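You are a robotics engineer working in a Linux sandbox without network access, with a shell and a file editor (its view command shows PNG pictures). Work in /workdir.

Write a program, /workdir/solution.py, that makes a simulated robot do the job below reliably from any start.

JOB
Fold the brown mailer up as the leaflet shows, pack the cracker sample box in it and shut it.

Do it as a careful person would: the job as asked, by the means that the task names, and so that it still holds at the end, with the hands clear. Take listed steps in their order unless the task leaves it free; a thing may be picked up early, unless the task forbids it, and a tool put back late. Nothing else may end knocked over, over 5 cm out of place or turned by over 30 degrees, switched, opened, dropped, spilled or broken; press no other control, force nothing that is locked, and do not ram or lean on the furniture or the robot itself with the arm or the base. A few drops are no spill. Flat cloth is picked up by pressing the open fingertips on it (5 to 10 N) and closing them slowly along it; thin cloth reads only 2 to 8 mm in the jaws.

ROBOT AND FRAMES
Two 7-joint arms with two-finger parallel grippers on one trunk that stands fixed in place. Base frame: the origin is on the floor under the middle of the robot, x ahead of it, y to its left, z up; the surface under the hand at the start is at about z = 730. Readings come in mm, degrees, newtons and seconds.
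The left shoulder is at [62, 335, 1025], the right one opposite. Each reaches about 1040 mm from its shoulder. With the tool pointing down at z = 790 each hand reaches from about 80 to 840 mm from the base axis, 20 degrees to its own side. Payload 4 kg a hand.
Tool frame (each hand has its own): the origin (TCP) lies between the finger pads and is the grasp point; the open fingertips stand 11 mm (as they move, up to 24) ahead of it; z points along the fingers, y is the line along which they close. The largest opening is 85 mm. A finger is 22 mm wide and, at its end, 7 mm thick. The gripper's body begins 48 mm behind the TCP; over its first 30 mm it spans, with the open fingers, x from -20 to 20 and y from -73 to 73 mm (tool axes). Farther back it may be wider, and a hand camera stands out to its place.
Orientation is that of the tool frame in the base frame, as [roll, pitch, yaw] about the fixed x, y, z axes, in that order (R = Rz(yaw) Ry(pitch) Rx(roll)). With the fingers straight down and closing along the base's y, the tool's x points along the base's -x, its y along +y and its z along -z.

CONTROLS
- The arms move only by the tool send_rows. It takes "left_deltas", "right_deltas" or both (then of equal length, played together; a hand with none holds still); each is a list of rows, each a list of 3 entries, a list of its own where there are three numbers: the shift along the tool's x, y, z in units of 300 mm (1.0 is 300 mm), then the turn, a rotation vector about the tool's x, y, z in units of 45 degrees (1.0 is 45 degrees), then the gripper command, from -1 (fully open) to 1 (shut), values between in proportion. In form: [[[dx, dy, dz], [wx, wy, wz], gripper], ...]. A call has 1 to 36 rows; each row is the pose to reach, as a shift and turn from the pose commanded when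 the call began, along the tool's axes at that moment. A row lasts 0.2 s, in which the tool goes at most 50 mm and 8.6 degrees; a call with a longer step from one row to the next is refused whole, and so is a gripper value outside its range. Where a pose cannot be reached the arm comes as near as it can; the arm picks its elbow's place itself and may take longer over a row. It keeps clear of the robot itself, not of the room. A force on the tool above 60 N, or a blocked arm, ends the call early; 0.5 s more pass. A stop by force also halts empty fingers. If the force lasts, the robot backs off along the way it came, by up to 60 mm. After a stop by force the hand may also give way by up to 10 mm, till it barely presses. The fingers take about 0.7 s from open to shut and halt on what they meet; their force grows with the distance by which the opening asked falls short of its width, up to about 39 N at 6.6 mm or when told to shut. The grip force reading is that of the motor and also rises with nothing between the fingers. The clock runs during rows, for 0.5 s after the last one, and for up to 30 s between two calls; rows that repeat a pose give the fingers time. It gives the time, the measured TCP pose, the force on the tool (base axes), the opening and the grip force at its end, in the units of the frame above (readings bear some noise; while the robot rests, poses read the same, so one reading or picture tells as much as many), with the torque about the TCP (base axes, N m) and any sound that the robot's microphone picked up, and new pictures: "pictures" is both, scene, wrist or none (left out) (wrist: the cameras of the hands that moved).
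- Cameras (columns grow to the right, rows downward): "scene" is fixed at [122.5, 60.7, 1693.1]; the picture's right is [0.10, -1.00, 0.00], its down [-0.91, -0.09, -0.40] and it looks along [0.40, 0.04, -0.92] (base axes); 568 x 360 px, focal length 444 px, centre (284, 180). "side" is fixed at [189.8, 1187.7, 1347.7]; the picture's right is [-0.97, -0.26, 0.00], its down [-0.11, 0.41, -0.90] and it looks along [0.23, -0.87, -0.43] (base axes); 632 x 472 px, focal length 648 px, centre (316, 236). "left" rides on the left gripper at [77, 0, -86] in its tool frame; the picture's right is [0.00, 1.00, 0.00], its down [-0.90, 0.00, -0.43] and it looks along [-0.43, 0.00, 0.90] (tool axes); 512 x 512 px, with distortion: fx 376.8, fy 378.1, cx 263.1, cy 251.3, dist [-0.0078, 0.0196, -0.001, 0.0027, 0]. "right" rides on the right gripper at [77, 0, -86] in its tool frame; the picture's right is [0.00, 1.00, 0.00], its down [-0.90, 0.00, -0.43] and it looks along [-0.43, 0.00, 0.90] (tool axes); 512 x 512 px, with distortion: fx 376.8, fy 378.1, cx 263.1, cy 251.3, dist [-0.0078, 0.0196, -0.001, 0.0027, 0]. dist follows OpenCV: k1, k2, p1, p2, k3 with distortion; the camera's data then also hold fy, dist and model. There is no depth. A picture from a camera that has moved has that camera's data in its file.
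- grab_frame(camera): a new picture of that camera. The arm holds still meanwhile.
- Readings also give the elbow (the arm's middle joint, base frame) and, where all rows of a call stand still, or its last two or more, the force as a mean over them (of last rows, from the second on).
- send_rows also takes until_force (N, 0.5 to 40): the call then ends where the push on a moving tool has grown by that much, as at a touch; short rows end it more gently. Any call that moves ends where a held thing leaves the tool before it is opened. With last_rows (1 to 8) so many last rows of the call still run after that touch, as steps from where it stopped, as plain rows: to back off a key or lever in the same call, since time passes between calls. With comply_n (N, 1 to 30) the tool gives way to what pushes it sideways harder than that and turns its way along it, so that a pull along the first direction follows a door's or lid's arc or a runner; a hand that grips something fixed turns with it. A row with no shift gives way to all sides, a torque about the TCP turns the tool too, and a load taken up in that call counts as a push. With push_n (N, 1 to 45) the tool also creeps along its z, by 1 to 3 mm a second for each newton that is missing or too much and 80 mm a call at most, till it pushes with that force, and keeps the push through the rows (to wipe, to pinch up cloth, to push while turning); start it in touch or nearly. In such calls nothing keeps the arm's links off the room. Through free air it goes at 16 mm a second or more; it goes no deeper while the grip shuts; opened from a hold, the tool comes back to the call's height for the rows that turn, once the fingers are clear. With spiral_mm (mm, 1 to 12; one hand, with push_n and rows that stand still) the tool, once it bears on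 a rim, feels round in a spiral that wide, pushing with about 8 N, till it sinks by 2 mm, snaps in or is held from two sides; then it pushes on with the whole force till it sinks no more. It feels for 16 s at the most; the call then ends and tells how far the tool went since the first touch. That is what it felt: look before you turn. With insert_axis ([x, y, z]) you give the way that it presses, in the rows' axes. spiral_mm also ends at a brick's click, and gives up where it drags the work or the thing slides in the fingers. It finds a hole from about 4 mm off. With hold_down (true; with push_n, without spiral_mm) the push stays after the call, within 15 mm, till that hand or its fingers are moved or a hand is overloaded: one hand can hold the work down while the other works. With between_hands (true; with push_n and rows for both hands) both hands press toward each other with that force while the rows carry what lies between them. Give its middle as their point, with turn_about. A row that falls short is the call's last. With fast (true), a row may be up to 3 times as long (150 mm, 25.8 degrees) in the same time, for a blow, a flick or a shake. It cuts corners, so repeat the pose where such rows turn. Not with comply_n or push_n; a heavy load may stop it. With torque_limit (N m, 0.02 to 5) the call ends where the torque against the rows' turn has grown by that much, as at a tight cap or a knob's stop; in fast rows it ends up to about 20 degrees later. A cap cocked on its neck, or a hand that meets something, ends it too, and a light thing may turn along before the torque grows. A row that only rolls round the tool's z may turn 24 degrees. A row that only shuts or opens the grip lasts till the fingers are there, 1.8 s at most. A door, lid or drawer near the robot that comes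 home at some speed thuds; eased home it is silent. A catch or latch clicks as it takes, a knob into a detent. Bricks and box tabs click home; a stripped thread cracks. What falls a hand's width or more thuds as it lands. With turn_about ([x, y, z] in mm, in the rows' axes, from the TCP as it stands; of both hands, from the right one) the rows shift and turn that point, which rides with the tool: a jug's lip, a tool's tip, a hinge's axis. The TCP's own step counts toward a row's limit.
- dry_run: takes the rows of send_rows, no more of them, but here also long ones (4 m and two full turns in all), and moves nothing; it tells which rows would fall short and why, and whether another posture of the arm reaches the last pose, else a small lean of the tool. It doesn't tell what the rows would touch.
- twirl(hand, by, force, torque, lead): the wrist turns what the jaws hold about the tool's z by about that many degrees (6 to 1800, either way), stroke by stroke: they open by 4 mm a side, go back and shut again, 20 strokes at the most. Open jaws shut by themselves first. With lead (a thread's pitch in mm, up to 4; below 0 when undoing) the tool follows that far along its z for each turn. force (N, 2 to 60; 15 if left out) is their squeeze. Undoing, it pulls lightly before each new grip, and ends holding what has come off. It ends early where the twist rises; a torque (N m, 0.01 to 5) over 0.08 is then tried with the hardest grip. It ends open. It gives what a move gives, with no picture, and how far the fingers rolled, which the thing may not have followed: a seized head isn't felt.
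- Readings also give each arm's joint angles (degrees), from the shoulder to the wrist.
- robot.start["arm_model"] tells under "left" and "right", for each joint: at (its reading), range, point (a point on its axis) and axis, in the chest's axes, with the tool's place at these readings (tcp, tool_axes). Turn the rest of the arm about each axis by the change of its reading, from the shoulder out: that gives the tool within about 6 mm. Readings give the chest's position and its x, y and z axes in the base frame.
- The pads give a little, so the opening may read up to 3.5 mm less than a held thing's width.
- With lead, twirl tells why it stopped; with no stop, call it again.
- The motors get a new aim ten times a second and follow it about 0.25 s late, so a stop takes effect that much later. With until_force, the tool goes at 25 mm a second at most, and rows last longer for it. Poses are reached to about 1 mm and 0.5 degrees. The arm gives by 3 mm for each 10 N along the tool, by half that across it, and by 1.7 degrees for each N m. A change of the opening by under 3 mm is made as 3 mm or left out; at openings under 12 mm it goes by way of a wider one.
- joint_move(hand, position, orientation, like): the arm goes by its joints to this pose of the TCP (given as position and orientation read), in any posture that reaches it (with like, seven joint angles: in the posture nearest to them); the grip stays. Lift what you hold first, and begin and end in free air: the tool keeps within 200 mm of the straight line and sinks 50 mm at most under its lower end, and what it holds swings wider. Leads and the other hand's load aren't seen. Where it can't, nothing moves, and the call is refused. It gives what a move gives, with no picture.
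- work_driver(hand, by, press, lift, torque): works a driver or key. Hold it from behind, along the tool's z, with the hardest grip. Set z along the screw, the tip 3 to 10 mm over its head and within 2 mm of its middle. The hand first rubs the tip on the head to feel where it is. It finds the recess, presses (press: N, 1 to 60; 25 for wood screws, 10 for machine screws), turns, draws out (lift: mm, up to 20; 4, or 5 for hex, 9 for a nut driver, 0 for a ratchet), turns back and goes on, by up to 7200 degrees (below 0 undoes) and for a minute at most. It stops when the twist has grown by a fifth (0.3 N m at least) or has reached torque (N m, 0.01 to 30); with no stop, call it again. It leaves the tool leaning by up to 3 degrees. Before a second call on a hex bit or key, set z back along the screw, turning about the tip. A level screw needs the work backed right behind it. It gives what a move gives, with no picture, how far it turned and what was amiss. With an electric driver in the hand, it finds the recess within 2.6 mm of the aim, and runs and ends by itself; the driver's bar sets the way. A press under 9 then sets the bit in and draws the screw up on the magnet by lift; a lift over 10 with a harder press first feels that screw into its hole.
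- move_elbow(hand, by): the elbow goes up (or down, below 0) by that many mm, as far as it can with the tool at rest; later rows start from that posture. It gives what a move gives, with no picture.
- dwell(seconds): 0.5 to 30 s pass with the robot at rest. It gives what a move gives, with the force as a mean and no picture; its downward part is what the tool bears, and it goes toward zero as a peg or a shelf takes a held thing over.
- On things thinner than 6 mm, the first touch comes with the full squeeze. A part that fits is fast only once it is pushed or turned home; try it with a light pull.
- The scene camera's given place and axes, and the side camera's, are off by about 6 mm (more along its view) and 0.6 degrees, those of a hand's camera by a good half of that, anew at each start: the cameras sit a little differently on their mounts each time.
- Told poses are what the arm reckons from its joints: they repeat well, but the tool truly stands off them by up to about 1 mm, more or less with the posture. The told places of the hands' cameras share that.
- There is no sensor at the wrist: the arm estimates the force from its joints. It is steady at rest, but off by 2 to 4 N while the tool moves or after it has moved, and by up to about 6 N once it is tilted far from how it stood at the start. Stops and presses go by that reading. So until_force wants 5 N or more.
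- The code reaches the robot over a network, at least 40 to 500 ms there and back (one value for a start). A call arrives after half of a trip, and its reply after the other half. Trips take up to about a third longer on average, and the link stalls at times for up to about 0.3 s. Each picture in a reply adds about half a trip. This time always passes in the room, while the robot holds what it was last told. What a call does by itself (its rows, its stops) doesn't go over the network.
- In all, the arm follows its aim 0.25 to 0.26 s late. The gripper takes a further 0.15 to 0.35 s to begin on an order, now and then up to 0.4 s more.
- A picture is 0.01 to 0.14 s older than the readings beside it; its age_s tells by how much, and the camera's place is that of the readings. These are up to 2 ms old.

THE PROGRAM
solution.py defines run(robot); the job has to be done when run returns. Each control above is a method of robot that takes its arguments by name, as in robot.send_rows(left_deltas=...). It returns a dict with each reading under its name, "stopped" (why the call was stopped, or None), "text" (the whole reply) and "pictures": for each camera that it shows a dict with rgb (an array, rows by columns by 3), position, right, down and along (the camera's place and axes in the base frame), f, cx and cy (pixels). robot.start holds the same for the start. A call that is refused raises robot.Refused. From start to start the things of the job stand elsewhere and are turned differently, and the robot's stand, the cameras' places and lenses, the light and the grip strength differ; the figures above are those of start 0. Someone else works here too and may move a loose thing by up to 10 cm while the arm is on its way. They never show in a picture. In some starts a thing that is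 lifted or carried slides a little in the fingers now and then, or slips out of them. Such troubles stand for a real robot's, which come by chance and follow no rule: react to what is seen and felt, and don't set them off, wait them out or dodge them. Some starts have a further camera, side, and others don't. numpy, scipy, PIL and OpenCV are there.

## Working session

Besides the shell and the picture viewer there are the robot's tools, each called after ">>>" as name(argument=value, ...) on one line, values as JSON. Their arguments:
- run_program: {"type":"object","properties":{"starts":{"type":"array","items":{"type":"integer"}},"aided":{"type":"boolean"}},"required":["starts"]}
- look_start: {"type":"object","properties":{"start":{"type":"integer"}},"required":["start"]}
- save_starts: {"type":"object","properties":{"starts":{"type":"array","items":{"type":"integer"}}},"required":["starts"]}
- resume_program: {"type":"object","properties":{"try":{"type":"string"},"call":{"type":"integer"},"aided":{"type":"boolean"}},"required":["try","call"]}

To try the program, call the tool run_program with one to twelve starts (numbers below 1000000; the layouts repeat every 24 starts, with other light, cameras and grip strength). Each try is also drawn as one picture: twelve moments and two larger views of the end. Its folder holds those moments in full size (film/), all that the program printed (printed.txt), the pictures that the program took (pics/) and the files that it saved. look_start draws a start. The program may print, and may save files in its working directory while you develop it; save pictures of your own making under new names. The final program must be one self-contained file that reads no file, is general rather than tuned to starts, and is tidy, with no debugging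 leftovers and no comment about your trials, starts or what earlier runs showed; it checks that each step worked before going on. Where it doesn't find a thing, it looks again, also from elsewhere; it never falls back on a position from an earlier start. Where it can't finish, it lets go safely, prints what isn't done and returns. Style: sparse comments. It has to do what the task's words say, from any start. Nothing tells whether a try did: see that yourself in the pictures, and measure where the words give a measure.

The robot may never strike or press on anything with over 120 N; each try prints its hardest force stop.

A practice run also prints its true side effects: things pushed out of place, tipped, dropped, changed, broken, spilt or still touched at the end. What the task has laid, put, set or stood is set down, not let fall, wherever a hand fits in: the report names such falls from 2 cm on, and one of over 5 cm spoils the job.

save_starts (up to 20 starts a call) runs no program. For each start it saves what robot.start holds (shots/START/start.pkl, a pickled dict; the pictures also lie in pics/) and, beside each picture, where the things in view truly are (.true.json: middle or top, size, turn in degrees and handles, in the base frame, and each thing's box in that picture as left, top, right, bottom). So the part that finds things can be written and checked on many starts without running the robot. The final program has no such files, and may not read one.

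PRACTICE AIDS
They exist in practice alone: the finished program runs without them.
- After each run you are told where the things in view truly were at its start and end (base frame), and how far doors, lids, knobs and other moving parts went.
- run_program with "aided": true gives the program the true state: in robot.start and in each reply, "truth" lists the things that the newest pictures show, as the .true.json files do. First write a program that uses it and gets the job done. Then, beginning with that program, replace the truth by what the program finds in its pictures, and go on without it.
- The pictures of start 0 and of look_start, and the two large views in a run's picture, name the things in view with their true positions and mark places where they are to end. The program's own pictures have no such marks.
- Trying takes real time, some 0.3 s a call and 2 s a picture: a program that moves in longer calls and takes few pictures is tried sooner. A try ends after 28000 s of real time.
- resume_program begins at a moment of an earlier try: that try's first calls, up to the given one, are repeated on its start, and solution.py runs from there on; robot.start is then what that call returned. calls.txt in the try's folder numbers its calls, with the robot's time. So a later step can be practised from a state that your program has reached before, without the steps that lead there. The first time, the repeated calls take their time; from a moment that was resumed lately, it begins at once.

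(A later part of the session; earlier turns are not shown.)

```bash
cd /workdir; cat dev/skills.py dev/plan.py; cat dev/t7.py
```

```text
# Each fold is a list of moves for a working and a holding hand, in the frame of the mailer's floor:
# x to its right, y toward the lid, z above the table. The creases spring back, so all are bent far past square.
WORK, HOLD = 0, 1
RIGHT = np.array([1.0, 0.0, 0.0])
Move = namedtuple('Move', 'role poses step wait expect')


def work(*poses, step=25, wait=0.0, expect=None):
    return Move(WORK, poses, step, wait, expect)


def hold(*poses, step=25, wait=0.0, expect=None):
    return Move(HOLD, poses, step, wait, expect)


def flipped(moves, *roles):
    """The same moves with these hands rolled by half a turn."""
    return [move._replace(poses=[pose._replace(R=pose.R * [-1, -1, 1]) for pose in move.poses]) if move.role in roles else move
            for move in moves]


def tool(back, camera):
    return np.column_stack([camera, np.cross(camera, back), -back])


def lid_axes(mailer=None, rise=None):
    """Hinge of the lid, the way along it and its inward normal."""
    back = 90 if mailer is None else mailer['back']
    rise = 180 - back - mailer['lid'] if rise is None else rise
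    return np.array([0, 61.4 + 52.7 * cos(back), 54]), np.array([0, -cos(rise), sin(rise)]), np.array([0, -sin(rise), -cos(rise)])


def floor_held(moves, x, y, toward, lean, gap, force):
    def at(z, push=None):
        return tip([x, y, z], attitude(toward, lean), gap, (11, 0), push)

    return [hold(at(75)), hold(at(12), step=35), hold(at(CARD), at(CARD, -force * UP), step=8), *moves, hold(at(10), at(75))]


def front_held(moves, s):
    def at(z, gap):
        return tip([s * 38, -61.4, z], attitude(90 - 90 * s, 35), gap)

    return [hold(at(80, 30)), hold(at(34, 30)), hold(at(34, 0), expect='card'), *moves, hold(at(34, 30)), hold(at(80, 30))]


def fold_front(mailer, effort):
    def before(y, z, lean=-3, force=None, x=0):
        return tip([x, y, z], attitude(-90, lean), 40, (-11, 0), force)

    def edge(angle, push, down=0):
        return before(-61.4 - 53 * cos(angle), 53 * sin(angle) + low, force=push * np.array([0, cos(angle), -sin(angle)]) - down * UP)

    def face(angle, push=0):
        return before(-61.4 - 40 * cos(angle) - 1.3 * sin(angle), 1.3 + 40 * sin(angle) - 1.3 * cos(angle), lean,
                      push * np.array([0, sin(angle), cos(angle)]), -18 * cos(toward))

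    push = 23 * effort
    for (low, down), toward, roles in product(((0, 8), (0.8, 0)), (90, 0, 180), ((), (WORK,), (HOLD,), (WORK, HOLD))):
        moves, lean = [], 0 if toward == 90 and WORK not in roles else 28
        if mailer['front'] < 22:
            moves += [work(before(-125, 40), before(-124, 12)), work(before(-123, 5), before(-120, low, force=-down / 2 * UP), step=8),
                      work(edge(0, push - 2, down), step=6, wait=0.2),
                      work(*[edge(a, push) for a in (4, 8, 14, 20, 26, 32)], *[edge(a, 18) for a in (40, 48, 56, 64, 70)], step=7, wait=0.6)]
        moves += [work(before(-125, 50), before(-122, 11, lean)),
                  work(before(-105, 13, lean), *[face(a, 8) for a in (50, 70, 90, 110, 130)], face(142, 16), face(153, 22), step=12, wait=4),
                  work(face(130), face(100), face(60), before(-105, 75, lean))]
        yield flipped(floor_held(moves, 0, 40, toward, 45, 30, 40 * effort), *roles)


def fold_back(mailer, effort):
    def edge(curl, push, down=0):
        angles, lengths = curl * np.array([0.25, 1.25, 1.35]), np.array([52.7, 120, 48])
        return tip([0, 61.4 + lengths @ cos(angles), lengths @ sin(angles)], R, 40, lead,
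                   -push * np.array([0, cos(angles[2]), sin(angles[2])]) - down * UP)

    def fork(out, rise, gap, lean=52, hinge=114.1, pull=0):
        way = np.array([0, cos(rise), sin(rise)])
        return tip([0, hinge, 1.3] + out * way, attitude(camera, lean, 90), gap, force=pull * way)

    def under(y, z, force=None):
        return tip([0, y, z], attitude(camera, 38, 90), 0, (0, 10 * cos(camera)), force)

    def face(angle, push):
        return under(61.4 + 38 * cos(angle) + 1.3 * sin(angle), 1.3 + 38 * sin(angle) - 1.3 * cos(angle), push * np.array([0, -sin(angle), cos(angle)]))

    R, lead, push = attitude(90, -3), (-11, 0), 16 * effort
    for camera in (0, 180):
        moves = []
        if mailer['back'] < 25:
            if mailer['lid'] < 12:
                moves += [work(tip([0, 292, 40], R, 40, lead)),
                          work(tip([0, 290, 5], R, 40, lead), tip([0, 287, 0], R, 40, lead, -4 * UP), step=10),
                          work(edge(0, push, 8), edge(0, push, 8), *[edge(a, push) for a in (1.5, 3, 6, 10)], step=8),
                          work(*[edge(a, 12) for a in (20, 30, 40, 48)], step=20, wait=1),
                          work(tip([0, 250, 165], R, 40, lead), fork(205, 30, 85), step=45)]
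            moves += [work(fork(205, 30, 85), fork(148, 27, 85)),
                      work(fork(140, 30, 40), fork(134, 32, 0), step=5, wait=1, expect='card'),
                      work(*[fork(186.7, a, 0, max(87 - a, -3), 61.4, 7) for a in range(35, 96, 10)], step=20, wait=1),
                      work(*[fork(186.7, a, 0, 87 - a, 61.4) for a in (85, 75, 65, 58)], step=35),
                      work(fork(186.7, 58, 0, 29, 61.4)._replace(gap=50)),
                      work(fork(240, 56, 50, 34, 61.4), fork(260, 40, 0, 38, 61.4), step=45)]
        moves += [work(under(260, 80), under(230, 28), under(130, 28), step=45),
                  work(*[face(a, np.interp(a, [90, 110, 140, 153], [4, 10, 17, 26])) for a in (50, 70, 90, 110, 125, 140, 153)], step=9, wait=5),
                  work(face(110, 0), face(80, 0), under(160, 40), under(260, 60))]
        yield floor_held(moves, 0, -25, -90, 15, 85, 32 * effort)


def fold_ears(mailer, effort, s):
    def behind(angle, end, z=20):
        return tip([s * (95 + 35 * cos(angle) + 15 * sin(angle)), end * (65 - 35 * sin(angle) + 15 * cos(angle)), z], R)

    out = 90 - 90 * s
    R, moves = attitude(out, 25, out - 30 * s), []
    for end, name in ((-1, 'front'), (1, 'back')):
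        angle = mailer[f'{SIDES[s]} {name} ear']
        if angle < 50:
            moves += [work(tip([s * 185, end * 115, 75 if not moves else 20], R), tip([s * 185, end * 115, 20], R), tip([s * 128, end * 112, 20], R), step=40)]
        else:
            moves += [work(tip([s * 165, end * 60, 75 if not moves else 20], R), tip([s * 165, end * 60, 20], R), step=40)]
        moves += [work(*[behind(a, end) for a in (-20, 10, 40, 70, 95, 120, 135, 153) if a > min(angle, 80) - 45], step=18, wait=3),
                  work(behind(120, end), behind(90, end), behind(60, end), tip([s * 185, end * 20, 20], R), step=45)]
    moves += [work(tip([s * 185, 20, 75], R), step=45)]
    for roles in ((), (WORK,), (HOLD,)):
        yield flipped(floor_held(moves, -s * 20, 0, 180 - out, 25, 30, 25), *roles)


def fold_side(mailer, effort, s):
    def leant(outward, forward=0):
        return spin([0, s, 0], outward) @ attitude(90, forward, -90)

    def outside(x, z, force=None):
        return tip([s * x, 0, z], leant(5), 45, (0, s * 22.5), force)

    def edge(angle, push, down=0):
        return outside(151.3 + 58.2 * cos(angle), 58.2 * sin(angle), -push * np.array([s * cos(angle), 0, sin(angle)]) - down * UP)

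    def near(x, z, gap, forward=0):
        return tip([s * x, 25, z], leant(40, forward), gap, (-11, -s * gap / 2))

    def far(z, gap, outward, forward):
        return tip([s * 100, 25, z], leant(outward, forward), gap, (-11, s * gap / 2))

    def astride(z, gap, down=0):
        return tip([s * 95, 25, z], leant(0, 52), gap, (-11, 0), -down * UP)

    side, push, moves = SIDES[s], 21 * effort, []
    if mailer.frame.local(mailer.corners(f'{side} inner'))[:, 2].max() < 22:
        moves += [work(outside(222, 40)),
                  work(outside(219, 5), outside(216, 0, -4 * UP), step=10),
                  work(edge(0, push, 8), edge(0, push, 8), *[edge(a, push) for a in (4, 8, 14, 22, 30, 40, 50, 60, 70)], step=8, wait=1),
                  work(outside(228, 45), near(226, 16, 0), step=45)]
    moves += [work(near(226, 16, 0), near(192, 16, 0), near(178, 52, 0), near(152, 74, 0), near(130, 80, 0), step=15),
              work(near(112, 65, 44), near(98, 65, 44, 5), near(86, 65, 44, 10), step=10),
              work(near(74, 62, 44, 15), near(66, 59, 44, 20), step=10)]
    moves += [work(far(*shape), step=5, wait=0.2) for shape in ((33, 44, 27, 35), (34, 40, 14, 45), (34, 33, 0, 52), (26, 24, 0, 52), (18, 15, 0, 52))]
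    moves += [work(astride(17, 8), wait=1),
              work(*[astride(11, 8, force) for force in (10, 20, 25, 30, 35, 40, 45)], step=2, wait=0.6, expect='click'),
              work(astride(14, 8)), work(astride(14, 8)._replace(gap=30)), work(astride(80, 30))]
    yield floor_held(moves, 0, 0, 90 + 90 * s, 25, 30, 36 * effort)
    yield flipped(floor_held(moves, 0, 0, 90 + 90 * s, 42, 30, 36 * effort), HOLD)


def fold_wing(mailer, effort, s):
    def pinch(angle, gap, back=0):
        out = s * RIGHT * cos(angle) + inward * sin(angle)
        away = cos(50) * up + sin(50) * out
        return tip(hinge + 87 * s * RIGHT + 84 * up + 32 * out + back * away, tool(away, sin(50) * up - cos(50) * out), gap)

    def fork(x, gap, behind=3):
        return tip(hinge + x * s * RIGHT + 76 * up + (gap / 2 - behind) * inward,
                   tool(cos(70) * up + sin(70) * s * RIGHT, sin(70) * up - cos(70) * s * RIGHT), gap)

    (hinge, up, inward), start, moves = lid_axes(mailer), mailer[f'{SIDES[s]} wing'], []
    if start < 50:
        moves += [work(pinch(start, 60, 45), pinch(start, 60)), work(pinch(start, 0), wait=0.6, expect='card'),
                  work(*[pinch(a, 0) for a in np.linspace(start, 108, 15)], wait=2),
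                  work(*[pinch(a, 0) for a in np.linspace(100, 62, 6)]),
                  work(pinch(62, 0)._replace(gap=30)), work(pinch(62, 30, 60), fork(165, 30, 12))]
    moves += [work(fork(150, 30, 12), fork(110, 30, 10), fork(98, 40, 9), fork(88, 44, 8), fork(78, 42, 7), step=10),
              work(fork(72, 36), fork(64, 28), step=8), work(fork(61, 18, 2), fork(60, 11, 1.3), step=4, wait=4),
              work(fork(66, 30), fork(80, 44), fork(110, 44), fork(150, 44), step=10)]
    for roles in ((), (HOLD,)):
        yield flipped(front_held(moves, -s), *roles)


def fold_tuck(mailer, effort):
    def pinch(angle, gap, back=0):
        out = up * cos(angle) + inward * sin(angle)
        return tip(hinge + 40 * s * RIGHT + 120 * up + (28 + back) * out,
                   tool(cos(50) * out + sin(50) * s * RIGHT, sin(50) * out - cos(50) * s * RIGHT), gap)

    (hinge, up, inward), start = lid_axes(mailer), mailer['tuck']
    for s in SIDES:
        moves = [work(pinch(start, 60, 45), pinch(start, 60)), work(pinch(start, 0), wait=0.6, expect='card'),
                 work(*[pinch(a, 0) for a in np.linspace(start, 100, 14)], wait=3),
                 work(*[pinch(a, 0) for a in np.linspace(92, 60, 5)]),
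                 work(pinch(60, 0)._replace(gap=30)), work(pinch(60, 30, 50))]
        for roles in ((), (HOLD,)):
            yield flipped(front_held(moves, -s), *roles)


def shut_lid(mailer, effort):
    def fork(gap, back=0, down=0):
        return tip([30 * cos(camera), -57.4 - back * sin(50), 41.4 + back * cos(50)], attitude(camera, 50, -90), gap, force=-down * UP)

    def lid(rise, along, lean):
        hinge, up, inward = lid_axes(rise=rise)
        return tip(hinge + along * up - 1.3 * inward, attitude(0, lean, 90), 85, (0, 49 if rise > lean else 42.5))

    def behind(y, z):
        return tip([0, y, z], attitude(0), 85, (0, 49))

    def push(y, z):
        return tip([0, y, z], attitude(-90, 8), 50, (-11, 0))

    for camera in (0, 180):
        moves = [hold(fork(50, 60)), work(behind(185, 130)), hold(fork(50)), hold(fork(16), wait=0.4), hold(fork(16, 0, 6)),
                 work(behind(120, 135), lid(100, 98, 0), lid(85, 95, 0), step=20),
                 work(lid(70, 90, 10), lid(60, 85, 20), lid(50, 80, 30), lid(45, 78, 35), lid(36, 76, 42), step=10, wait=4),
                 hold(fork(16)), hold(fork(40), wait=0.4), hold(fork(40, 70)), work(lid(32, 76, 39)),
                 hold(push(-125, 66), push(-95, 66)), hold(push(-85, 66), push(-75, 62), push(-55, 62), push(-55, 58), step=6),
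                 work(*[lid(a, 78, a + 7) for a in (27, 22, 18, 15)], step=4), hold(push(-110, 75), step=45),
                 work(*[lid(a, 80, a + 7) for a in (8, 3, 0, -2, -4)], step=4, wait=3), work(lid(-4, 80, 3)._replace(p=lid(-4, 80, 3).p + 60 * UP), step=15)]
        yield moves
        yield flipped(moves, WORK)


def lay_in(mailer, effort):
    for camera in (0, 180):
        R = attitude(camera)
        yield [work(tip([0, 0, 78], R, 51)), work(tip([0, 0, 9], R, 51), step=15), work(tip([0, 0, 9], R, 51)._replace(gap=62)), work(tip([0, 0, 80], R, 62))]


# Balls that cover a hand: x, y, distance behind the TCP, radius.
HAND_BALLS = np.array([[0, 0, -10, 22], [0, 25, 20, 28], [0, -25, 20, 28], [0, 46, 68, 32], [0, -46, 68, 32], [72, 0, 105, 34],
                       [-20, 0, 110, 40], [35, 0, 150, 56], [0, 0, 225, 60], [0, 0, 309, 75]], float)
GRIPS = [tip([0, -61.4, 16], attitude(camera)) for camera in (0, 180)]
Plan = namedtuple('Plan', 'strain spot moves hands route')


def strain(value, fine, limit):
    """0 where the value is fine, 1 at its limit, and steeply more beyond."""
    return np.maximum((value - fine) / (limit - fine), 0) ** 3


def turned(spots, vectors):
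    c, s = cos(spots[..., 2:]), sin(spots[..., 2:])
    x, y, z = np.asarray(vectors).T
    return np.stack([c * x - s * y, s * x + c * y, z + 0 * c], -1)


def placed(spots, points):
    """Points of the mailer's frame as they stand at each spot (x, y, yaw)."""
    return turned(spots, points) + (spots * [1, 1, 0] + TABLE * UP)[..., None, :]


def between(a, b, count):
    change = b - a
    change[..., 2] = wrap(change[..., 2])
    return a[..., None, :] + np.linspace(0, 1, count)[:, None] * change[..., None, :]


def travel(a, b):
    return np.hypot(np.linalg.norm((b - a)[..., :2], axis=-1), 2 * wrap((b - a)[..., 2]))


def parked(hand):
    return tip([330, hand.side * 430, 320], attitude(hand.side * 110, 15), 85)


class Room:
    """What is known of the table and the things on it, and where on it each fold can be made."""

    def __init__(self, hands, edges, leaflet, crackers):
        self.hands, self.edges, self.leaflet, self.crackers = hands, edges, leaflet, crackers

    def inland(self, points):
        return (self.edges[:, 3] - points @ self.edges[:, :3].T).min(-1)

    def off_leaflet(self, points):
        x, y, z = np.moveaxis(self.leaflet.local(points), -1, 0)
        return np.maximum.reduce([np.abs(x) - 210, y - 96, z - 265, 0.47 * z - 0.88 * (y + 96)])

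    def clearance(self, points):
        if self.crackers is None:
            return self.off_leaflet(points)
        return np.minimum(self.off_leaflet(points), (np.abs(self.crackers.local(points)) - [55, 27, 28]).max(-1))

    def crowding(self, mailer, spots):
        """The strain of having the mailer at these spots."""
        rim = placed(spots, mailer.frame.local(mailer.rim(slice(None, None, 7))))
        return (strain(self.clearance(rim).min(-1), 35, 8) + strain(self.inland(placed(spots, PANELS['floor'][3])).min(-1), 25, -10)
                + strain(self.inland(rim).min(-1), 0, -160))

    def reaching(self, hand, spots, poses):
        """The strain of going through these poses of the mailer's frame, for each run of spots."""
        def runs(values):
            return values.reshape(len(spots), -1, 3)

        p, R = np.array([pose.p for pose in poses]), np.array([pose.R for pose in poses])
        wrist, forearm, bend, roll = hand.posture(runs(placed(spots, p)), runs(turned(spots, R[..., 0])), runs(turned(spots, R[..., 2])))
        reach = np.linalg.norm(wrist - hand.shoulder, axis=-1)
        total = (strain(reach.max(1), 630, 725) + strain(reach.min(1), 350, 250) + strain(bend.max(1), 92, 120)
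                 + strain(np.abs(roll).max(1), 115, 180) + strain(wrist[..., 0].min(1), 260, 130))
        near = total < 3
        balls = np.vstack([pose.p + (HAND_BALLS[:, :3] * [1, 1, -1]) @ pose.R.T for pose in poses])
        room = self.clearance(placed(spots[near], balls)) - np.tile(HAND_BALLS[:, 3], len(poses))
        total[near] += strain(room.min((1, 2)), 40, 5)
        return total, np.concatenate([wrist, wrist - 160 * forearm], 1)

    def effort(self, spots, moves, hands):
        total, arms = 0, []
        for role, hand in enumerate(hands):
            poses = []
            for pose in (pose for move in moves if move.role == role for pose in move.poses):
                if not poses or np.linalg.norm(pose.p - poses[-1].p) + 200 * np.linalg.norm(pose.R - poses[-1].R) > 35:
                    poses.append(pose)
            if poses:
                cost, arm = self.reaching(hand, spots[:, None], poses)
            else:
                cost, arm = 0, self.reaching(hand, np.zeros((1, 1, 3)), [parked(hand)])[1]
            total, arms = total + cost, arms + [arm]
        near = total < 3
        a, b = (np.broadcast_to(arm, (len(spots), *arm.shape[1:]))[near] for arm in arms)
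        total[near] += strain(np.linalg.norm(a[:, :, None] - b[:, None], axis=-1).min((1, 2)), 200, 130)
        total[near] += strain(hands[0].side * (a[..., 1].mean(1) - b[..., 1].mean(1)), 280, 80)
        soles = [pose.p + s * 30 * pose.R[:, 1] for move in moves for pose in move.poses for s in (1, -1)
                 if pose.p[2] < 24 and pose.force is not None and pose.force[2] < -3 and move.role == WORK]
        if soles:
            total += strain(self.inland(placed(spots, soles)).min(-1), 45, 10)
        return total

    def options(self, spots, variants, workers):
        """For each spot the least strain of any variant with any worker, and which that is."""
        ways = [(moves, (hand, *(other for other in self.hands if other is not hand))) for moves in variants for hand in workers]
        costs = np.array([self.effort(spots, *way) + 0.004 * k for k, way in enumerate(ways)])
        return costs.min(0), [ways[k] for k in costs.argmin(0)]

    def lattice(self, cell, turn):
        spots = np.array(list(product(range(250, 800, cell), range(-450, 500, cell), range(-180, 180, turn))), float)
        centres = spots * [1, 1, 0] + TABLE * UP
        return spots[(self.inland(centres) > 60) & (self.clearance(centres) > 80)]

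    def route(self, mailer, goal):
        """The strain and the legs (hand, grip, spots) of sliding the mailer to goal by its front wall."""
        here = mailer.frame.spot
        vias = np.vstack([between(here, goal, 5)[1:4], self.lattice(50, 20)])
        detour = (travel(here, vias) + travel(vias, goal) - travel(here, goal)) / 1000
        vias, detour = vias[np.argsort(detour)[:500]], np.sort(detour)[:500]
        legs = between(here, vias, 7), between(vias, goal, 7)
        whole = np.concatenate(legs, 1)
        base = detour + np.maximum(self.crowding(mailer, whole).max(1) - self.crowding(mailer, here), 0)
        grips = list(product(self.hands, GRIPS))
        both, first, second = (np.array([self.reaching(hand, run, [grip])[0] for hand, grip in grips]) for run in (whole, *legs))
        single, double = base + both.min(0), base + np.maximum(first.min(0), second.min(0)) + 0.3
        if single.min() <= double.min():
            k = single.argmin()
            return single[k], [(*grips[both[:, k].argmin()], [vias[k], goal])]
        k = double.argmin()
        return double[k], [(*grips[first[:, k].argmin()], [vias[k]]), (*grips[second[:, k].argmin()], [goal])]

    def plan(self, mailer, variants, later, workers, shunned=()):
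        """Where and how to make a fold: as the mailer lies if that goes well, else at a spot that also suits the later ones."""
        def shunning(spots):
            return sum(travel(spots, spot) < 30 for spot in shunned)

        here = mailer.frame.spot
        (cost,), (way,) = self.options(here[None], variants, workers)
        best = Plan(cost + shunning(here), here, *way, [])
        if best.strain < 0.35 or mailer['front'] < 60:
            return best
        spots = self.lattice(30, 10)
        crowding = self.crowding(mailer, spots) + shunning(spots)
        spots, crowding = spots[crowding < 1], crowding[crowding < 1]
        costs, ways = self.options(spots, variants, workers)
        short = np.argsort(costs + crowding + travel(here, spots) / 4000)[:400]
        rank, worst = (costs + crowding + travel(here, spots) / 4000)[short], 0
        for others in later:
            worst = np.maximum(worst, self.options(spots[short], others, self.hands)[0])
            rank += np.minimum(worst, 0.4) / 4
        for k in short[np.argsort(rank)[[0, 3, 8, 20, 50]]]:
            cost, route = self.route(mailer, spots[k])
            best = min(best, Plan(costs[k] + crowding[k] + cost ** 2 + 0.15, spots[k], *ways[k], route), key=lambda plan: plan.strain)
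            if cost < 0.4:
                break
        return best
import pickle,json,sys,time,glob,os
from functools import partial
SAVED=''
exec(''.join(open(f'dev/{p}.py').read() for p in ('core','dbg','model','sight','fit','skills','plan')))
np.set_printoptions(precision=0,suppress=True); LAY=pickle.load(open('dev/layouts.pkl','rb'))
def side(s): return {f'{s} outer':90,f'{s} top':86,f'{s} inner':94,f'{s} front ear':90,f'{s} back ear':90,'front':88,'back':88}
ST=[('F',fold_front,{'front':82}),('B',fold_back,{'back':82,'lid':-31})]+[('e',partial(fold_ears,s=s),{f'{n} front ear':82,f'{n} back ear':82}) for s,n in SIDES.items()]+[('s',partial(fold_side,s=s),side(n)) for s,n in SIDES.items()]+[('p',lay_in,{})]+[('w',partial(fold_wing,s=s),{f'{n} wing':95}) for s,n in SIDES.items()]+[('t',fold_tuck,{'tuck':56}),('L',shut_lid,{})]
class Rb: pass
for s in map(int,sys.argv[1:]):
    r=Rb(); r.start=pickle.load(open(f'shots/{s}/start.pkl','rb')); rig=Rig(r); F,E,m,c=LAY[s]; F=Frame(*F); E=np.array([e for e in E if -110<wrap(bearing(e)-F.yaw)<20])
    room=Room((rig.left,rig.right),E,F,Frame(*c) if not os.environ.get('NOC') else None); M=Mailer(dict(zip(('x','y','yaw'),m))); out=[]; t=time.time()
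    for i,(n,f,after) in enumerate(ST):
        later=[];N=M.changed(after)
        for _,g,a in ST[i+1:i+6]: later.append(list(g(N,1))); N=N.changed(a)
        P=room.plan(M,list(f(M,1)),later,room.hands)
        out.append((f'>{len(P.route)}{P.spot}'.replace('.','') if P.route else '')+f'{n}{P.hands[0].name[0]}{P.strain:.1f}')
        M=M.changed(after|dict(zip(('x','y','yaw'),P.spot)))
        if n=='p': room.crackers=None
    print(s,re.sub(' +',' ',' '.join(out)),f'{time.time()-t:.0f}s',flush=True)
```

View /workdir/start0/pics/000_scene.png

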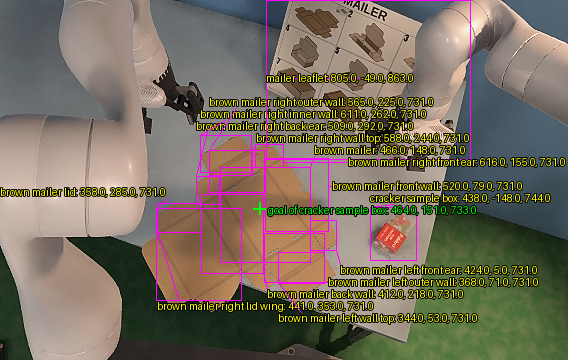

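View /workdir/start0/pics/000_side.png

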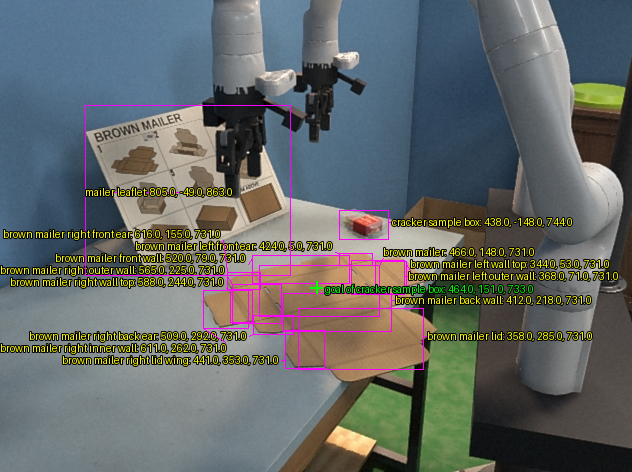

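```bash
cd /workdir; cat dev/t4.py; echo ------; cat dev/t6.py; echo ------; cat dev/t9.py; echo -----; cat dev/s2.py; echo ----; cat dev/s1.py; ls runs/045_start5 runs/046_start2; cat shots/0/pics/*scene*.true.json | head -60
```

```text
import pickle,json,sys,time,glob,os
exec(''.join(open(f'dev/{p}.py').read() for p in ('core','model','sight','fit')))
np.set_printoptions(precision=2,suppress=True)
ims=[];RES={}
for f in sys.argv[1:]:
    D=pickle.load(open(f+'/survey.pkl','rb')); T={x['name']:x for d in D for x in d['truth']}; mounts={k:np.zeros(6) for k in ('scene','left','right')}
    L=[[View(k,d['pictures'][k],mounts[k]) for k in mounts] for d in D[1:]]; V=sum(L,[]); t=time.time()
    M,sc=search_mailer(L[0],Mailer(dict(x=0,y=0,yaw=0)),ground((550,0),600,8),range(0,360,5)); m=T['brown mailer']
    # mean of many rounded truth values
    names={'front':'front wall','back':'back wall','lid':'lid'}|{f'{s} {a}':f'{s} {b}' for s in('left','right') for a,b in(('outer','outer wall'),('top','wall top'),('inner','inner wall'))}
    c=np.mean([T['brown mailer '+n]['centre'] for n in names.values() if n[:4] in('left','righ')]+[m['centre']],0)
    err=lambda M:np.r_[(M.frame.o-c)[:2],wrap(M['yaw']-m['yaw'])]
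    print(f,'search',err(M),time.time()-t); t=time.time()
    for l in L: A,n=fit(l,M); print('  raw',err(A),n)
    M,n=fit(V,A,mounts=list(mounts.values())); print('  cal',err(M),n,time.time()-t,*mounts.values()); t=time.time()
    for v in V[-3:]: A,n=fit([v],M); print('  one',v.name,err(A),n)
    F,sc=find_leaflet(V); l=T.get('mailer leaflet',dict(centre=[0,0],yaw=0)); print('  leaflet',F.o[:2]-l['centre'][:2],wrap(F.yaw-l['yaw']),sc,time.time()-t); t=time.time()
    E,h=find_table(V,M.frame.o); print('  table',[(round(bearing(e)),round(e[3])) for e in E],h,time.time()-t)
    g=ground(M.frame.o,800,4); im=cv2.cvtColor(np.uint8(np.clip(overhead(V,'plain',g)*80+160,0,255)),cv2.COLOR_GRAY2BGR)
    for e in E: cv2.line(im,*[np.int32(((e[:3]*e[3]+k*np.cross(e[:3],UP)-g[0,0])/4)[1::-1]) for k in(-2000,2000)],(0,0,255))
    ims.append(im)
    for v in V[3:]:
        if v.name=='scene': continue
        r,fa,no,fo=edge_marks(v,M,4); P=M.rim(r,fa); nm=np.cross(EDGES[r,4:],UP); p=v.project(P); k=((v.project(P+nm@M.frame.R.T)-p)*no).sum(1)
        for a,b in zip(r,((fo-p)*no).sum(1)/k): RES.setdefault(a,[]).append(b)
cv2.imwrite('v/a.png',np.hstack(ims))
for i,n in enumerate(PANELS):
    if 'left' in n: continue
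    print(n,' '.join('%.0f,%.0f:%.1f'%(*EDGES[r,1:3],np.median(RES[r])) for r in sorted(RES) if EDGES[r,0]==i and len(RES[r])>5 and (r%2==0 or 'wing' in n) and EDGES[r,1]>0))
------
import pickle,json,sys,time,glob,os
exec(''.join(open(f'dev/{p}.py').read() for p in ('core','model','sight','fit')))
np.set_printoptions(precision=0,suppress=True); out={}
for s in range(24):
    d=pickle.load(open(f'shots/{s}/start.pkl','rb')); T={x['name']:x for f in glob.glob(f'shots/{s}/pics/*.true.json') for x in json.load(open(f))['things']}
    V=[View(k,p,np.zeros(6)) for k,p in d['pictures'].items()]; m=T['brown mailer']; c=T['cracker sample box']
    F,sc=find_leaflet(V); E,h=find_table(V,np.array([*m['centre'][:2],TABLE])); C,cs=find_crackers(V,(500,0),600)
    print(s,F.spot,round(sc,2),[(round(wrap(bearing(e)-F.yaw)),round(e[3]-e[:3]@F.o)) for e in E],round(h),'crackers',C.o[:2]-c['centre'][:2],wrap(C.yaw-c['yaw']),round(cs,2))
    out[s]=(F.spot,E,[*m['centre'][:2],m['yaw']],[*c['centre'][:2],c['yaw']])
pickle.dump(out,open('dev/layouts.pkl','wb'))
------
src=open('dev/t7.py').read(); exec(src[:src.index('for s in map')])
_s=strain; LOGS=[]
def strain(v,a,b):
    x=_s(v,a,b)
    if np.size(x) and x.max()>.25: LOGS.append(f'{np.ravel(v)[0]:.0f}({a}..{b})')
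    return x
for s in map(int,sys.argv[1:]):
    r=Rb(); r.start=pickle.load(open(f'shots/{s}/start.pkl','rb')); rig=Rig(r); F,E,m,c=LAY[s]; F=Frame(*F); E=np.array([e for e in E if -110<wrap(bearing(e)-F.yaw)<20])
    room=Room((rig.left,rig.right),E,F,None); M=Mailer(dict(zip(('x','y','yaw'),m))); res=[]
    for k,mv in enumerate(fold_front(M,1)):
        for h in (room.hands,room.hands[::-1]):
            LOGS.clear(); c=room.effort(M.frame.spot[None],mv,h)[0]; res.append((round(float(c),2),k,h[0].name,' '.join(LOGS)))
    print(s,m,*(sorted(res)[:2] if not os.environ.get("K") else [x for x in res if eval(os.environ["K"])]))
-----
def run(robot):
    rig=Rig(robot); hands=(rig.left,rig.right); rng=np.random.default_rng(0); D=[]
    rig.play({h:h.flight(viewpoint(h,np.array([540,40,TABLE])),335) for h in hands}); print([h.read('joint angles') for h in hands])
    M=Mailer(dict(x=0,y=0,yaw=0)); B=M.changed(dict(back=90,lid=-32))
    for name,gen,yaw,w,n in (('front',fold_front(M,1),-90,0,50),('front',fold_front(M,1),-90,1,50),('back',fold_back(M,1),-10,0,40),('ears',fold_ears(M,1,1),-90,1,30),('side+',fold_side(M,1,1),-90,1,90),('side-',fold_side(M,1,-1),-90,0,90),('wing+',fold_wing(B,1,1),-90,1,50),('wing-',fold_wing(B,1,-1),-90,0,50),('tuck',list(fold_tuck(B,1))[:2],-90,1,50),('tuck',list(fold_tuck(B,1))[2:],-90,0,50),('shut',shut_lid(B,1),-20,0,40)):
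        V=list(gen)
        for _ in range(n):
            F=Frame(rng.uniform(400,680),rng.uniform(-180,250),yaw+rng.uniform(-40,40)); moves=V[rng.integers(len(V))]
            for role,h in enumerate((hands[w],hands[1-w])):
                P=[F.carry(p) for m in moves if m.role==role for p in m.poses]; P=[P[i] for i in np.unique(np.linspace(0,len(P)-1,31).round().astype(int))]
                f=h.flight(P[0]); f=[f[i] for i in np.linspace(0,len(f)-1,7).round().astype(int)[1:-1]]
                try: t=robot.dry_run(**{h.name+'_deltas':h.rows(f+P)})['text']
                except robot.Refused as e: t='REFUSED '+str(e)
                D.append((name,role,h.name,F.spot,[(p.p,p.R) for p in P],t))
    pickle.dump(D,open('dry.pkl','wb'))
----
def run(robot):
    rig=Rig(robot); hands=(rig.left,rig.right); mounts={k:np.zeros(6) for k in ('scene','left','right','side')}; D=[]
    def look():
        p=rig.reply['pictures']; D.append({k:v for k,v in rig.reply.items()}); print(list(p),[h.read('joint angles').astype(int) for h in hands]); return [View(k,p[k],mounts[k]) for k in p if k!='side']
    D.append(dict(robot.start))
    rig.play({h:h.flight(Frame(340,h.side*400,0).touch([0,0,320],attitude(h.side*120,20),85),335) for h in hands}); rig.play({h:[h.aim] for h in hands},pictures='both'); V=look()
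    M,sc=search_mailer(V,Mailer(dict(x=0,y=0,yaw=0)),ground((550,0),600,8),range(0,360,5)); T=true_frame(rig)
    for sw,ro in ((25,35),(-20,-50),(0,0)):
        rig.play({h:h.flight(viewpoint(h,M.frame.point([0,50,0]),sw,-ro)) for h in hands}); rig.play({h:[h.aim] for h in hands},pictures='both'); look()
    pickle.dump(D,open('survey.pkl','wb')); print('found',M.frame.o-T.o,wrap(M.frame.yaw-T.yaw),sc)
runs/045_start5:
aims.pkl
calls.txt
film
film.png
pics
printed.txt
solution.py
survey.pkl

runs/046_start2:
aims.pkl
calls.txt
dry.pkl
film
film.png
pics
printed.txt
solution.py
{"time_s": 0.0, "things": [{"name": "brown mailer", "centre": [466.0, 148.0, 731.0], "size": [196.0, 123.0, 3.0], "yaw": 38.0, "tilt": 0, "foot_top_z": [730.0, 733.0], "box": [220, 167, 310, 262]}, {"name": "cracker sample box", "centre": [438.0, -148.0, 744.0], "size": [110.0, 54.0, 28.0], "yaw": 147.0, "tilt": 0, "foot_top_z": [730.0, 758.0], "box": [370, 207, 416, 260]}, {"name": "brown mailer inside", "top": [464.0, 151.0, 733.0], "size": [152.0, 96.0], "yaw": 38.0}, {"name": "brown mailer right back ear", "centre": [509.0, 292.0, 731.0], "handles": [[529.0, 303.0, 731.0]], "moves": "turns", "axis": [0.62, -0.79, 0.0], "pivot": [486.0, 277.0, 731.0], "now": 0.0, "shut_open": [90.0, 0.0], "box": [196, 176, 219, 204]}, {"name": "brown mailer left front ear", "centre": [424.0, 5.0, 731.0], "handles": [[404.0, -6.0, 731.0]], "moves": "turns", "axis": [-0.62, 0.79, 0.0], "pivot": [446.0, 20.0, 731.0], "now": -0.0, "shut_open": [90.0, 0.0], "box": [310, 220, 336, 250]}, {"name": "brown mailer right wall top", "centre": [588.0, 244.0, 731.0], "moves": "turns", "axis": [0.62, -0.79, 0.0], "pivot": [585.0, 242.0, 731.0], "now": 0.0, "shut_open": [90.0, 0.0], "box": [209, 150, 252, 175]}, {"name": "brown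 mailer right inner wall", "centre": [611.0, 262.0, 731.0], "handles": [[625.0, 273.0, 731.0]], "moves": "turns", "axis": [0.62, -0.79, 0.0], "pivot": [591.0, 246.0, 731.0], "now": 0.0, "shut_open": [90.0, 0.0], "box": [200, 135, 251, 172]}, {"name": "brown mailer right lid wing", "centre": [441.0, 353.0, 731.0], "handles": [[446.0, 374.0, 731.0]], "moves": "turns", "axis": [0.62, -0.79, 0.0], "pivot": [428.0, 338.0, 731.0], "now": 0.0, "shut_open": [90.0, 0.0], "box": [157, 203, 201, 232]}, {"name": "brown mailer right outer wall", "centre": [565.0, 225.0, 731.0], "moves": "turns", "axis": [0.62, -0.79, 0.0], "pivot": [544.0, 209.0, 731.0], "now": 0.0, "shut_open": [90.0, 0.0], "box": [209, 150, 264, 192]}, {"name": "brown mailer front wall", "centre": [520.0, 79.0, 731.0], "moves": "turns", "axis": [-0.79, -0.62, 0.0], "pivot": [504.0, 100.0, 731.0], "now": 0.0, "shut_open": [90.0, 0.0], "box": [265, 158, 328, 231]}, {"name": "mailer leaflet", "centre": [805.0, -49.0, 863.0], "size": [420.0, 193.0, 265.0], "yaw": -116.0, "tilt": 0, "foot_top_z": [730.0, 995.0], "box": [266, 0, 470, 159]}, {"name": "brown mailer back wall", "centre": [412.0, 218.0, 731.0], "moves": "turns", "axis": [0.79, 0.62, 0.0], "pivot": [428.0, 197.0, 731.0], "now": -0.0, "shut_open": [90.0, 0.0], "box": [201, 194, 263, 273]}, {"name": "brown mailer lid", "centre": [358.0, 285.0, 731.0], "moves": "turns", "axis": [0.79, 0.62, 0.0], "pivot": [396.0, 238.0, 731.0], "now": -0.0, "shut_open": [90.0, 0.0], "box": [156, 208, 241, 300]}, {"name": "brown mailer right front ear", "centre": [616.0, 155.0, 731.0], "handles": [[631.0, 172.0, 731.0]], "moves": "turns", "axis": [0.62, -0.79, 0.0], "pivot": [596.0, 137.0, 731.0], "now": -0.0, "shut_open": [90.0, 0.0], "box": [255, 144, 283, 167]}, {"name": "brown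 mailer left outer wall", "centre": [368.0, 71.0, 731.0], "moves": "turns", "axis": [-0.62, 0.79, 0.0], "pivot": [389.0, 88.0, 731.0], "now": 0.0, "shut_open": [90.0, 0.0], "box": [264, 233, 324, 282]}, {"name": "brown mailer left wall top", "centre": [344.0, 53.0, 731.0], "moves": "turns", "axis": [-0.62, 0.79, 0.0], "pivot": [347.0, 55.0, 731.0], "now": 0.0, "shut_open": [90.0, 0.0], "box": [278, 252, 324, 283]}]}
```

```bash
cd /workdir; grep -l -i "drag\|slide" runs/*/solution.py dev/*.py; grep -l -i "cracker" runs/*/solution.py dev/*.py; echo; cat dev/x.py | head -150; echo ------; cat dev/y.py | head -60
```

```text
runs/023_start2/solution.py
runs/024_start2/solution.py
runs/025_start2/solution.py
runs/026_start2/solution.py
runs/027_start2/solution.py
runs/028_start2/solution.py
runs/029_start2/solution.py
runs/030_start2/solution.py
runs/031_start2/solution.py
runs/032_start2/solution.py
runs/033_start2/solution.py
runs/034_start2/solution.py
runs/035_start2/solution.py
runs/036_start2/solution.py
runs/037_start2/solution.py
runs/038_start2/solution.py
runs/039_start2/solution.py
runs/040_start2/solution.py
runs/041_start2/solution.py
runs/042_start2/solution.py
runs/043_start2/solution.py
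runs/044_start2/solution.py
dev/e13.py
dev/e14.py
dev/e15.py
dev/e18.py
dev/x.py
runs/042_start2/solution.py
dev/fit.py
dev/map.py
dev/plan.py
dev/t5.py
dev/t6.py
dev/t7.py

def hold(hand,M,p,R,gap,force):
    pose=M.touch(p,R,gap,(11,0))
    return hand.line([pose,hand.pressing(pose,-force*UP)],step=8)
def drag(hand,M,G,cam):
    R=attitude(cam)
    hand.fly(M.touch([0,-63,70],R,40),90); hand.go(M.touch([0,-63,16],R,40),step=20); hand.go(M.touch([0,-61.4,14],R,0)); hand.go(hand.aim,hand.aim)
    print('width',hand.pose.gap)
    n=int(max(np.linalg.norm(G.o-M.o)/20,abs(wrap(G.yaw-M.yaw))/6))+1
    hand.go(*[Frame(*(M.o+s*(G.o-M.o))[:2],M.yaw+s*wrap(G.yaw-M.yaw)).touch([0,-61.4,14],R,0) for s in np.arange(1,n+1)/n]); show('dragged',hand,G,'F')
    hand.go(hand.aim._replace(gap=40)); hand.go(G.touch([0,-63,75],R,40)); show('let go',hand,G,'F')
def ears(rig,W,H,M,s):
    out=0 if s>0 else 180; RH=attitude(180-out,25); R=attitude(out,25,out-30*s); c='r' if s>0 else 'l'; K=f'F B L {c}fe {c}be {c}w {c}o'
    def at(e,end,z=20,r=35): return M.touch([s*(95+r*cos(e)+15*sin(e)),end*(65-r*sin(e)+15*cos(e)),z],R,0)
    rig.play({W:W.flight(at(-20,-1,70),100)}); H.fly(M.touch([-s*20,0,15],RH,60,(11,0)),100)
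    rig.play({H:hold(H,M,[-s*20,0,2.6],RH,60,25)})
    for end in (-1,1):
        if end>0: W.go(at(-20,1,20,80)); 
        W.go(at(-20,end),step=25); show('start',W,M,K)
        W.go(*[at(e,end) for e in (10,40,70)],step=25); show('70',W,M,K)
        W.go(*[at(e,end) for e in (95,120,135,150)],step=25); show('150',W,M,K); rig.reply=rig.robot.dwell(seconds=2)
        W.go(at(120,end),at(90,end),at(60,end),M.touch([s*175,0,20],R,0)); show('rest',W,M,K)
    H.go(M.touch([-s*20,0,10],RH,60,(11,0)),M.touch([-s*20,0,90],RH,60,(11,0)),step=25)
def side_up(rig,W,H,M,s):
    out=0 if s>0 else 180; RH=attitude(180-out,25); c='r' if s>0 else 'l'; K=f'F B {c}fe {c}be {c}o {c}t {c}i'
    lean=lambda a:attitude(90,a,out)   # tool y = +x
    R1=lean(5); E=(0,s*22.5)
    W.fly(M.touch([s*222,0,15],R1,45,E),80); H.fly(M.touch([s*5,0,15],RH,60,(11,0)),100)
    rig.play({H:hold(H,M,[s*5,0,2.6],RH,60,35),W:W.line([M.touch([s*218,0,4],R1,45,E),W.pressing(M.touch([s*215,0,0],R1,45,E),-4*UP)],step=8)})
    def arc(a,N=0,D=0): return W.pressing(M.touch([s*(151.3+58.2*cos(a)),0,58.2*sin(a)],R1,45,E),M.R@[-s*cos(a),0,-sin(a)]*N-D*UP)
    W.go(arc(0,16,8),arc(0,16,8),*[arc(a,16) for a in (4,8,14,22,28,28,28)],step=8); show(f'28',W,M,K,E)
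    W.go(arc(8,4),M.touch([s*218,0,4],R1,45,E),M.touch([s*215,0,2],lean(15),45,E),step=10); show('down',W,M,K,E)
    up=lambda a,l:M.touch([s*(146+58.2*cos(a)-8*sin(l)),0,58.2*sin(a)-8*cos(l)],lean(l),45,E)
    W.go(up(10,15),up(20,22),up(30,30),step=8); show(30,W,M,K,E)
    W.go(*[up(a,30) for a in (42,54,66,78,78,78)],step=12); show(78,W,M,K,E)
    A=lambda x,z,g,l=40:M.touch([s*x,0,z],lean(l),g,(0,-s*(g/2+3)))
    W.go(M.touch([s*222,0,35],lean(35),45,E),A(222,16,0)); show('rest',W,M,K)
def side_over(rig,W,H,M,s):
    out=0 if s>0 else 180; RH=attitude(180-out,25); c='r' if s>0 else 'l'; K=f'F B {c}fe {c}be {c}o {c}t {c}i'
    lean=lambda l,f:spin([0,s,0],l)@attitude(90,f,-90)
    A=lambda x,z,g,f=0:M.touch([s*x,25,z],lean(40,f),g,(-11,-s*g/2))
    B=lambda x,z,g,l,f:M.touch([s*x,25,z],lean(l,f),g,(-11,s*g/2))
    W.go(A(222,16,0),A(192,16,0),A(178,52,0),A(152,74,0),A(130,80,0),step=15); show('40',W,M,K)
    W.go(A(112,65,44),A(98,65,44,5),A(86,65,44,10),step=10); show(f'curl',W,M,K)
    W.go(A(74,62,44,15),A(66,59,44,20),step=10); show(f'curl',W,M,K)
    for z,g,l,f in ((33,44,27,35),(34,40,14,45),(34,33,0,52),(26,24,0,52),(18,15,0,52),(17,10.5,0,52)):
        W.go(B(100,z,g,l,f),step=10,turn=5); show(f'roll {l} {g} {W.pose.gap}',W,M,K,(-11,0))
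    for f in (10,20,30,40):
        W.go(W.pressing(B(100,11,10.5,0,52),-f*UP),step=4); show(f'press {f} {W.pose.gap}',W,M,K,(-11,0))
    W.go(W.aim._replace(gap=14)); show(f'ease {W.pose.gap}',W,M,K,(-11,0))
    W.go(B(110,18,30,0,52),B(110,18,30,0,52),B(110,18,30,0,52),B(110,80,30,0,52),step=25); show('done',W,M,K)
    H.go(M.touch([s*5,0,10],RH,60,(11,0)),M.touch([s*5,0,90],RH,60,(11,0)),step=25)
------
X=np.array([1.,0,0])
def lid_axes(al): return np.array([0,63.5,54.]),np.array([0,-cos(al),sin(al)]),np.array([0,-sin(al),-cos(al)])
def tool(d,c): return np.column_stack([c,np.cross(c,d),-d])
def grip_front(H,M,s):
    out=0 if s>0 else 180; R=attitude(180-out,35,out); P=lambda z,g:M.touch([s*38,-61.4,z],R,g)
    H.fly(P(80,30),100); H.go(P(34,30),step=20); H.go(P(34,0)); print('F grip',H.pose.gap); return P
def wing(rig,W,M,s,top):
    a=true_angles(rig); al=180-a['B']-a['L']; o,h,n=lid_axes(al); K='B L T lw rw'
    def P(th,g,back=0,b=50):
        u=s*X*cos(th)+n*sin(th); d=cos(b)*h+sin(b)*u
        return M.touch(o+87*s*X+84*h+32*u+back*d,tool(d,sin(b)*h-cos(b)*u),g)
    W.fly(P(0,60,45),230); W.go(P(0,60),step=20); W.go(P(0,0)); show(f'pinch {W.pose.gap}',W,M,K)
    W.go(*[P(t,0) for t in range(10,101,10)]); show('100',W,M,K)
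    W.go(*[P(t,0) for t in range(110,141,10)]); show('140',W,M,K)
    W.go(P(top,0)); rig.reply=rig.robot.dwell(seconds=6); show(top,W,M,K); print(W.read('joint angles'))
    W.go(*[P(t,0) for t in range(140,89,-10)]); W.go(P(90,30)); W.go(P(90,30,50)); show('rest',W,M,K)
def tuck(rig,W,M,s,top):
    a=true_angles(rig); al=180-a['B']-a['L']; o,h,n=lid_axes(al); K='B L T lw rw'
    def P(th,g,back=0,b=50):
        u=h*cos(th)+n*sin(th); d=cos(b)*u+sin(b)*s*X
        return M.touch(o+40*s*X+120*h+28*u+back*u,tool(d,sin(b)*u-cos(b)*s*X),g)
    W.fly(P(0,60,45),230); W.go(P(0,60),step=20); W.go(P(0,0)); show(f'pinch {W.pose.gap}',W,M,K)
    W.go(*[P(t,0) for t in range(10,top+1,10)]); rig.reply=rig.robot.dwell(seconds=3); show(top,W,M,K); print(W.read('joint angles'))
    W.go(*[P(t,0) for t in range(top,59,-10)]); W.go(P(60,30)); W.go(P(60,30,50)); show('rest',W,M,K)
def shut(rig,W,H,M,hc):
    K='F B L T lw rw'; cam=0
    def fork(g,back=0): return M.touch([30,-61.4+4-back*sin(50),54.4-13+back*cos(50)],attitude(0,50,-90),g)
    def lid(al,v,lean,g=85):
        o,h,n=lid_axes(al); return M.touch([0,61.4,54]+v*h-1.3*n,attitude(0,lean,90),g,(0,g/2+(6.5 if al>lean else 0)))
    H.fly(fork(50,60),150); H.go(fork(50),step=20); H.go(fork(16)); H.go(H.pressing(fork(16),-6*UP)); show(f'fork {H.pose.gap}',H,M,K)
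    W.fly(M.touch([0,175,130],attitude(0),85,(0,49)),260); show('behind',W,M,K)
    W.go(M.touch([0,120,135],attitude(0),85,(0,49)),lid(100,98,0),lid(85,95,0),step=20); show('85',W,M,K)
    W.go(lid(70,90,10),lid(60,85,20),step=15); show('60',W,M,K)
    W.go(lid(50,80,30),lid(45,78,35),step=10); show('45',W,M,K)
    W.go(lid(37,76,42),step=10); show('37',W,M,K)
    H.go(fork(16)); H.go(fork(40)); H.go(fork(40,70)); show('free',W,M,K)
    W.go(lid(32,76,39)); show('32',W,M,K)
    E=(-11,0) if hc==-90 else (11,0)
    push=lambda y,z:M.touch([0,y,z],attitude(hc,8,-90),50,E)
    H.fly(push(-120,66)); H.go(push(-85,66),step=15); show('near',H,M,K,E)
    for y in (-75,-65,-55): H.go(push(y,62),step=8); show(y,H,M,K,E)
    H.go(push(-55,58))
    for al in (27,22,18,15): W.go(lid(al,78,al+7),step=5); show(al,H,M,K,E)
    H.go(push(-100,75)); show('off',W,M,K)
    for al in (8,3,0,-2,-4): W.go(lid(al,80,al+7),step=5); show(al,W,M,K)
    W.go(W.aim._replace(p=W.aim.p+80*UP),step=15); show('let go',W,M,K); rig.reply=rig.robot.dwell(seconds=5); show('later',W,M,K)
def squeeze(rig,W,M,s,end):
    a=true_angles(rig); al=180-a['B']-a['L']; o,h,n=lid_axes(al); o=np.array([0,61.4,54]); K='B L T lw rw'; b=70
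    R=tool(cos(b)*h+sin(b)*s*X,sin(b)*h-cos(b)*s*X)
    def P(x,g,back=3): return M.touch(o+x*s*X+76*h+(g/2-back)*n,R,g)
    W.fly(P(150,28),0); W.go(P(110,28),step=20); W.go(P(98,36),P(88,40),step=8); show('up',W,M,K)
    W.go(P(72,36),P(64,28),step=8); show('in',W,M,K); W.go(P(61,18,2),P(60,end,1.3),step=4); rig.reply=rig.robot.dwell(seconds=5); show(f'squeezed {W.pose.gap}',W,M,K)
    W.go(P(66,30),P(80,42),P(110,42),P(150,42),step=10); show('rest',W,M,K)
def home(h):
    s=1 if h.name=='left' else -1; p=Frame(430,s*335,0).touch([0,0,300],attitude(0),60)
    h.go(h.aim._replace(p=np.r_[h.aim.p[:2],TABLE+270])); h.go(h.aim._replace(p=(h.aim.p+p.p)/2))
    h.rig.reply=h.rig.robot.joint_move(hand=h.name,position=p.p.tolist(),orientation=Rotation.from_matrix(p.R).as_euler('xyz',degrees=True).tolist(),like=[0,20,0,90,0,70,0]); h.aim=h.pose._replace(gap=h.aim.gap); trace(h.rig)
```

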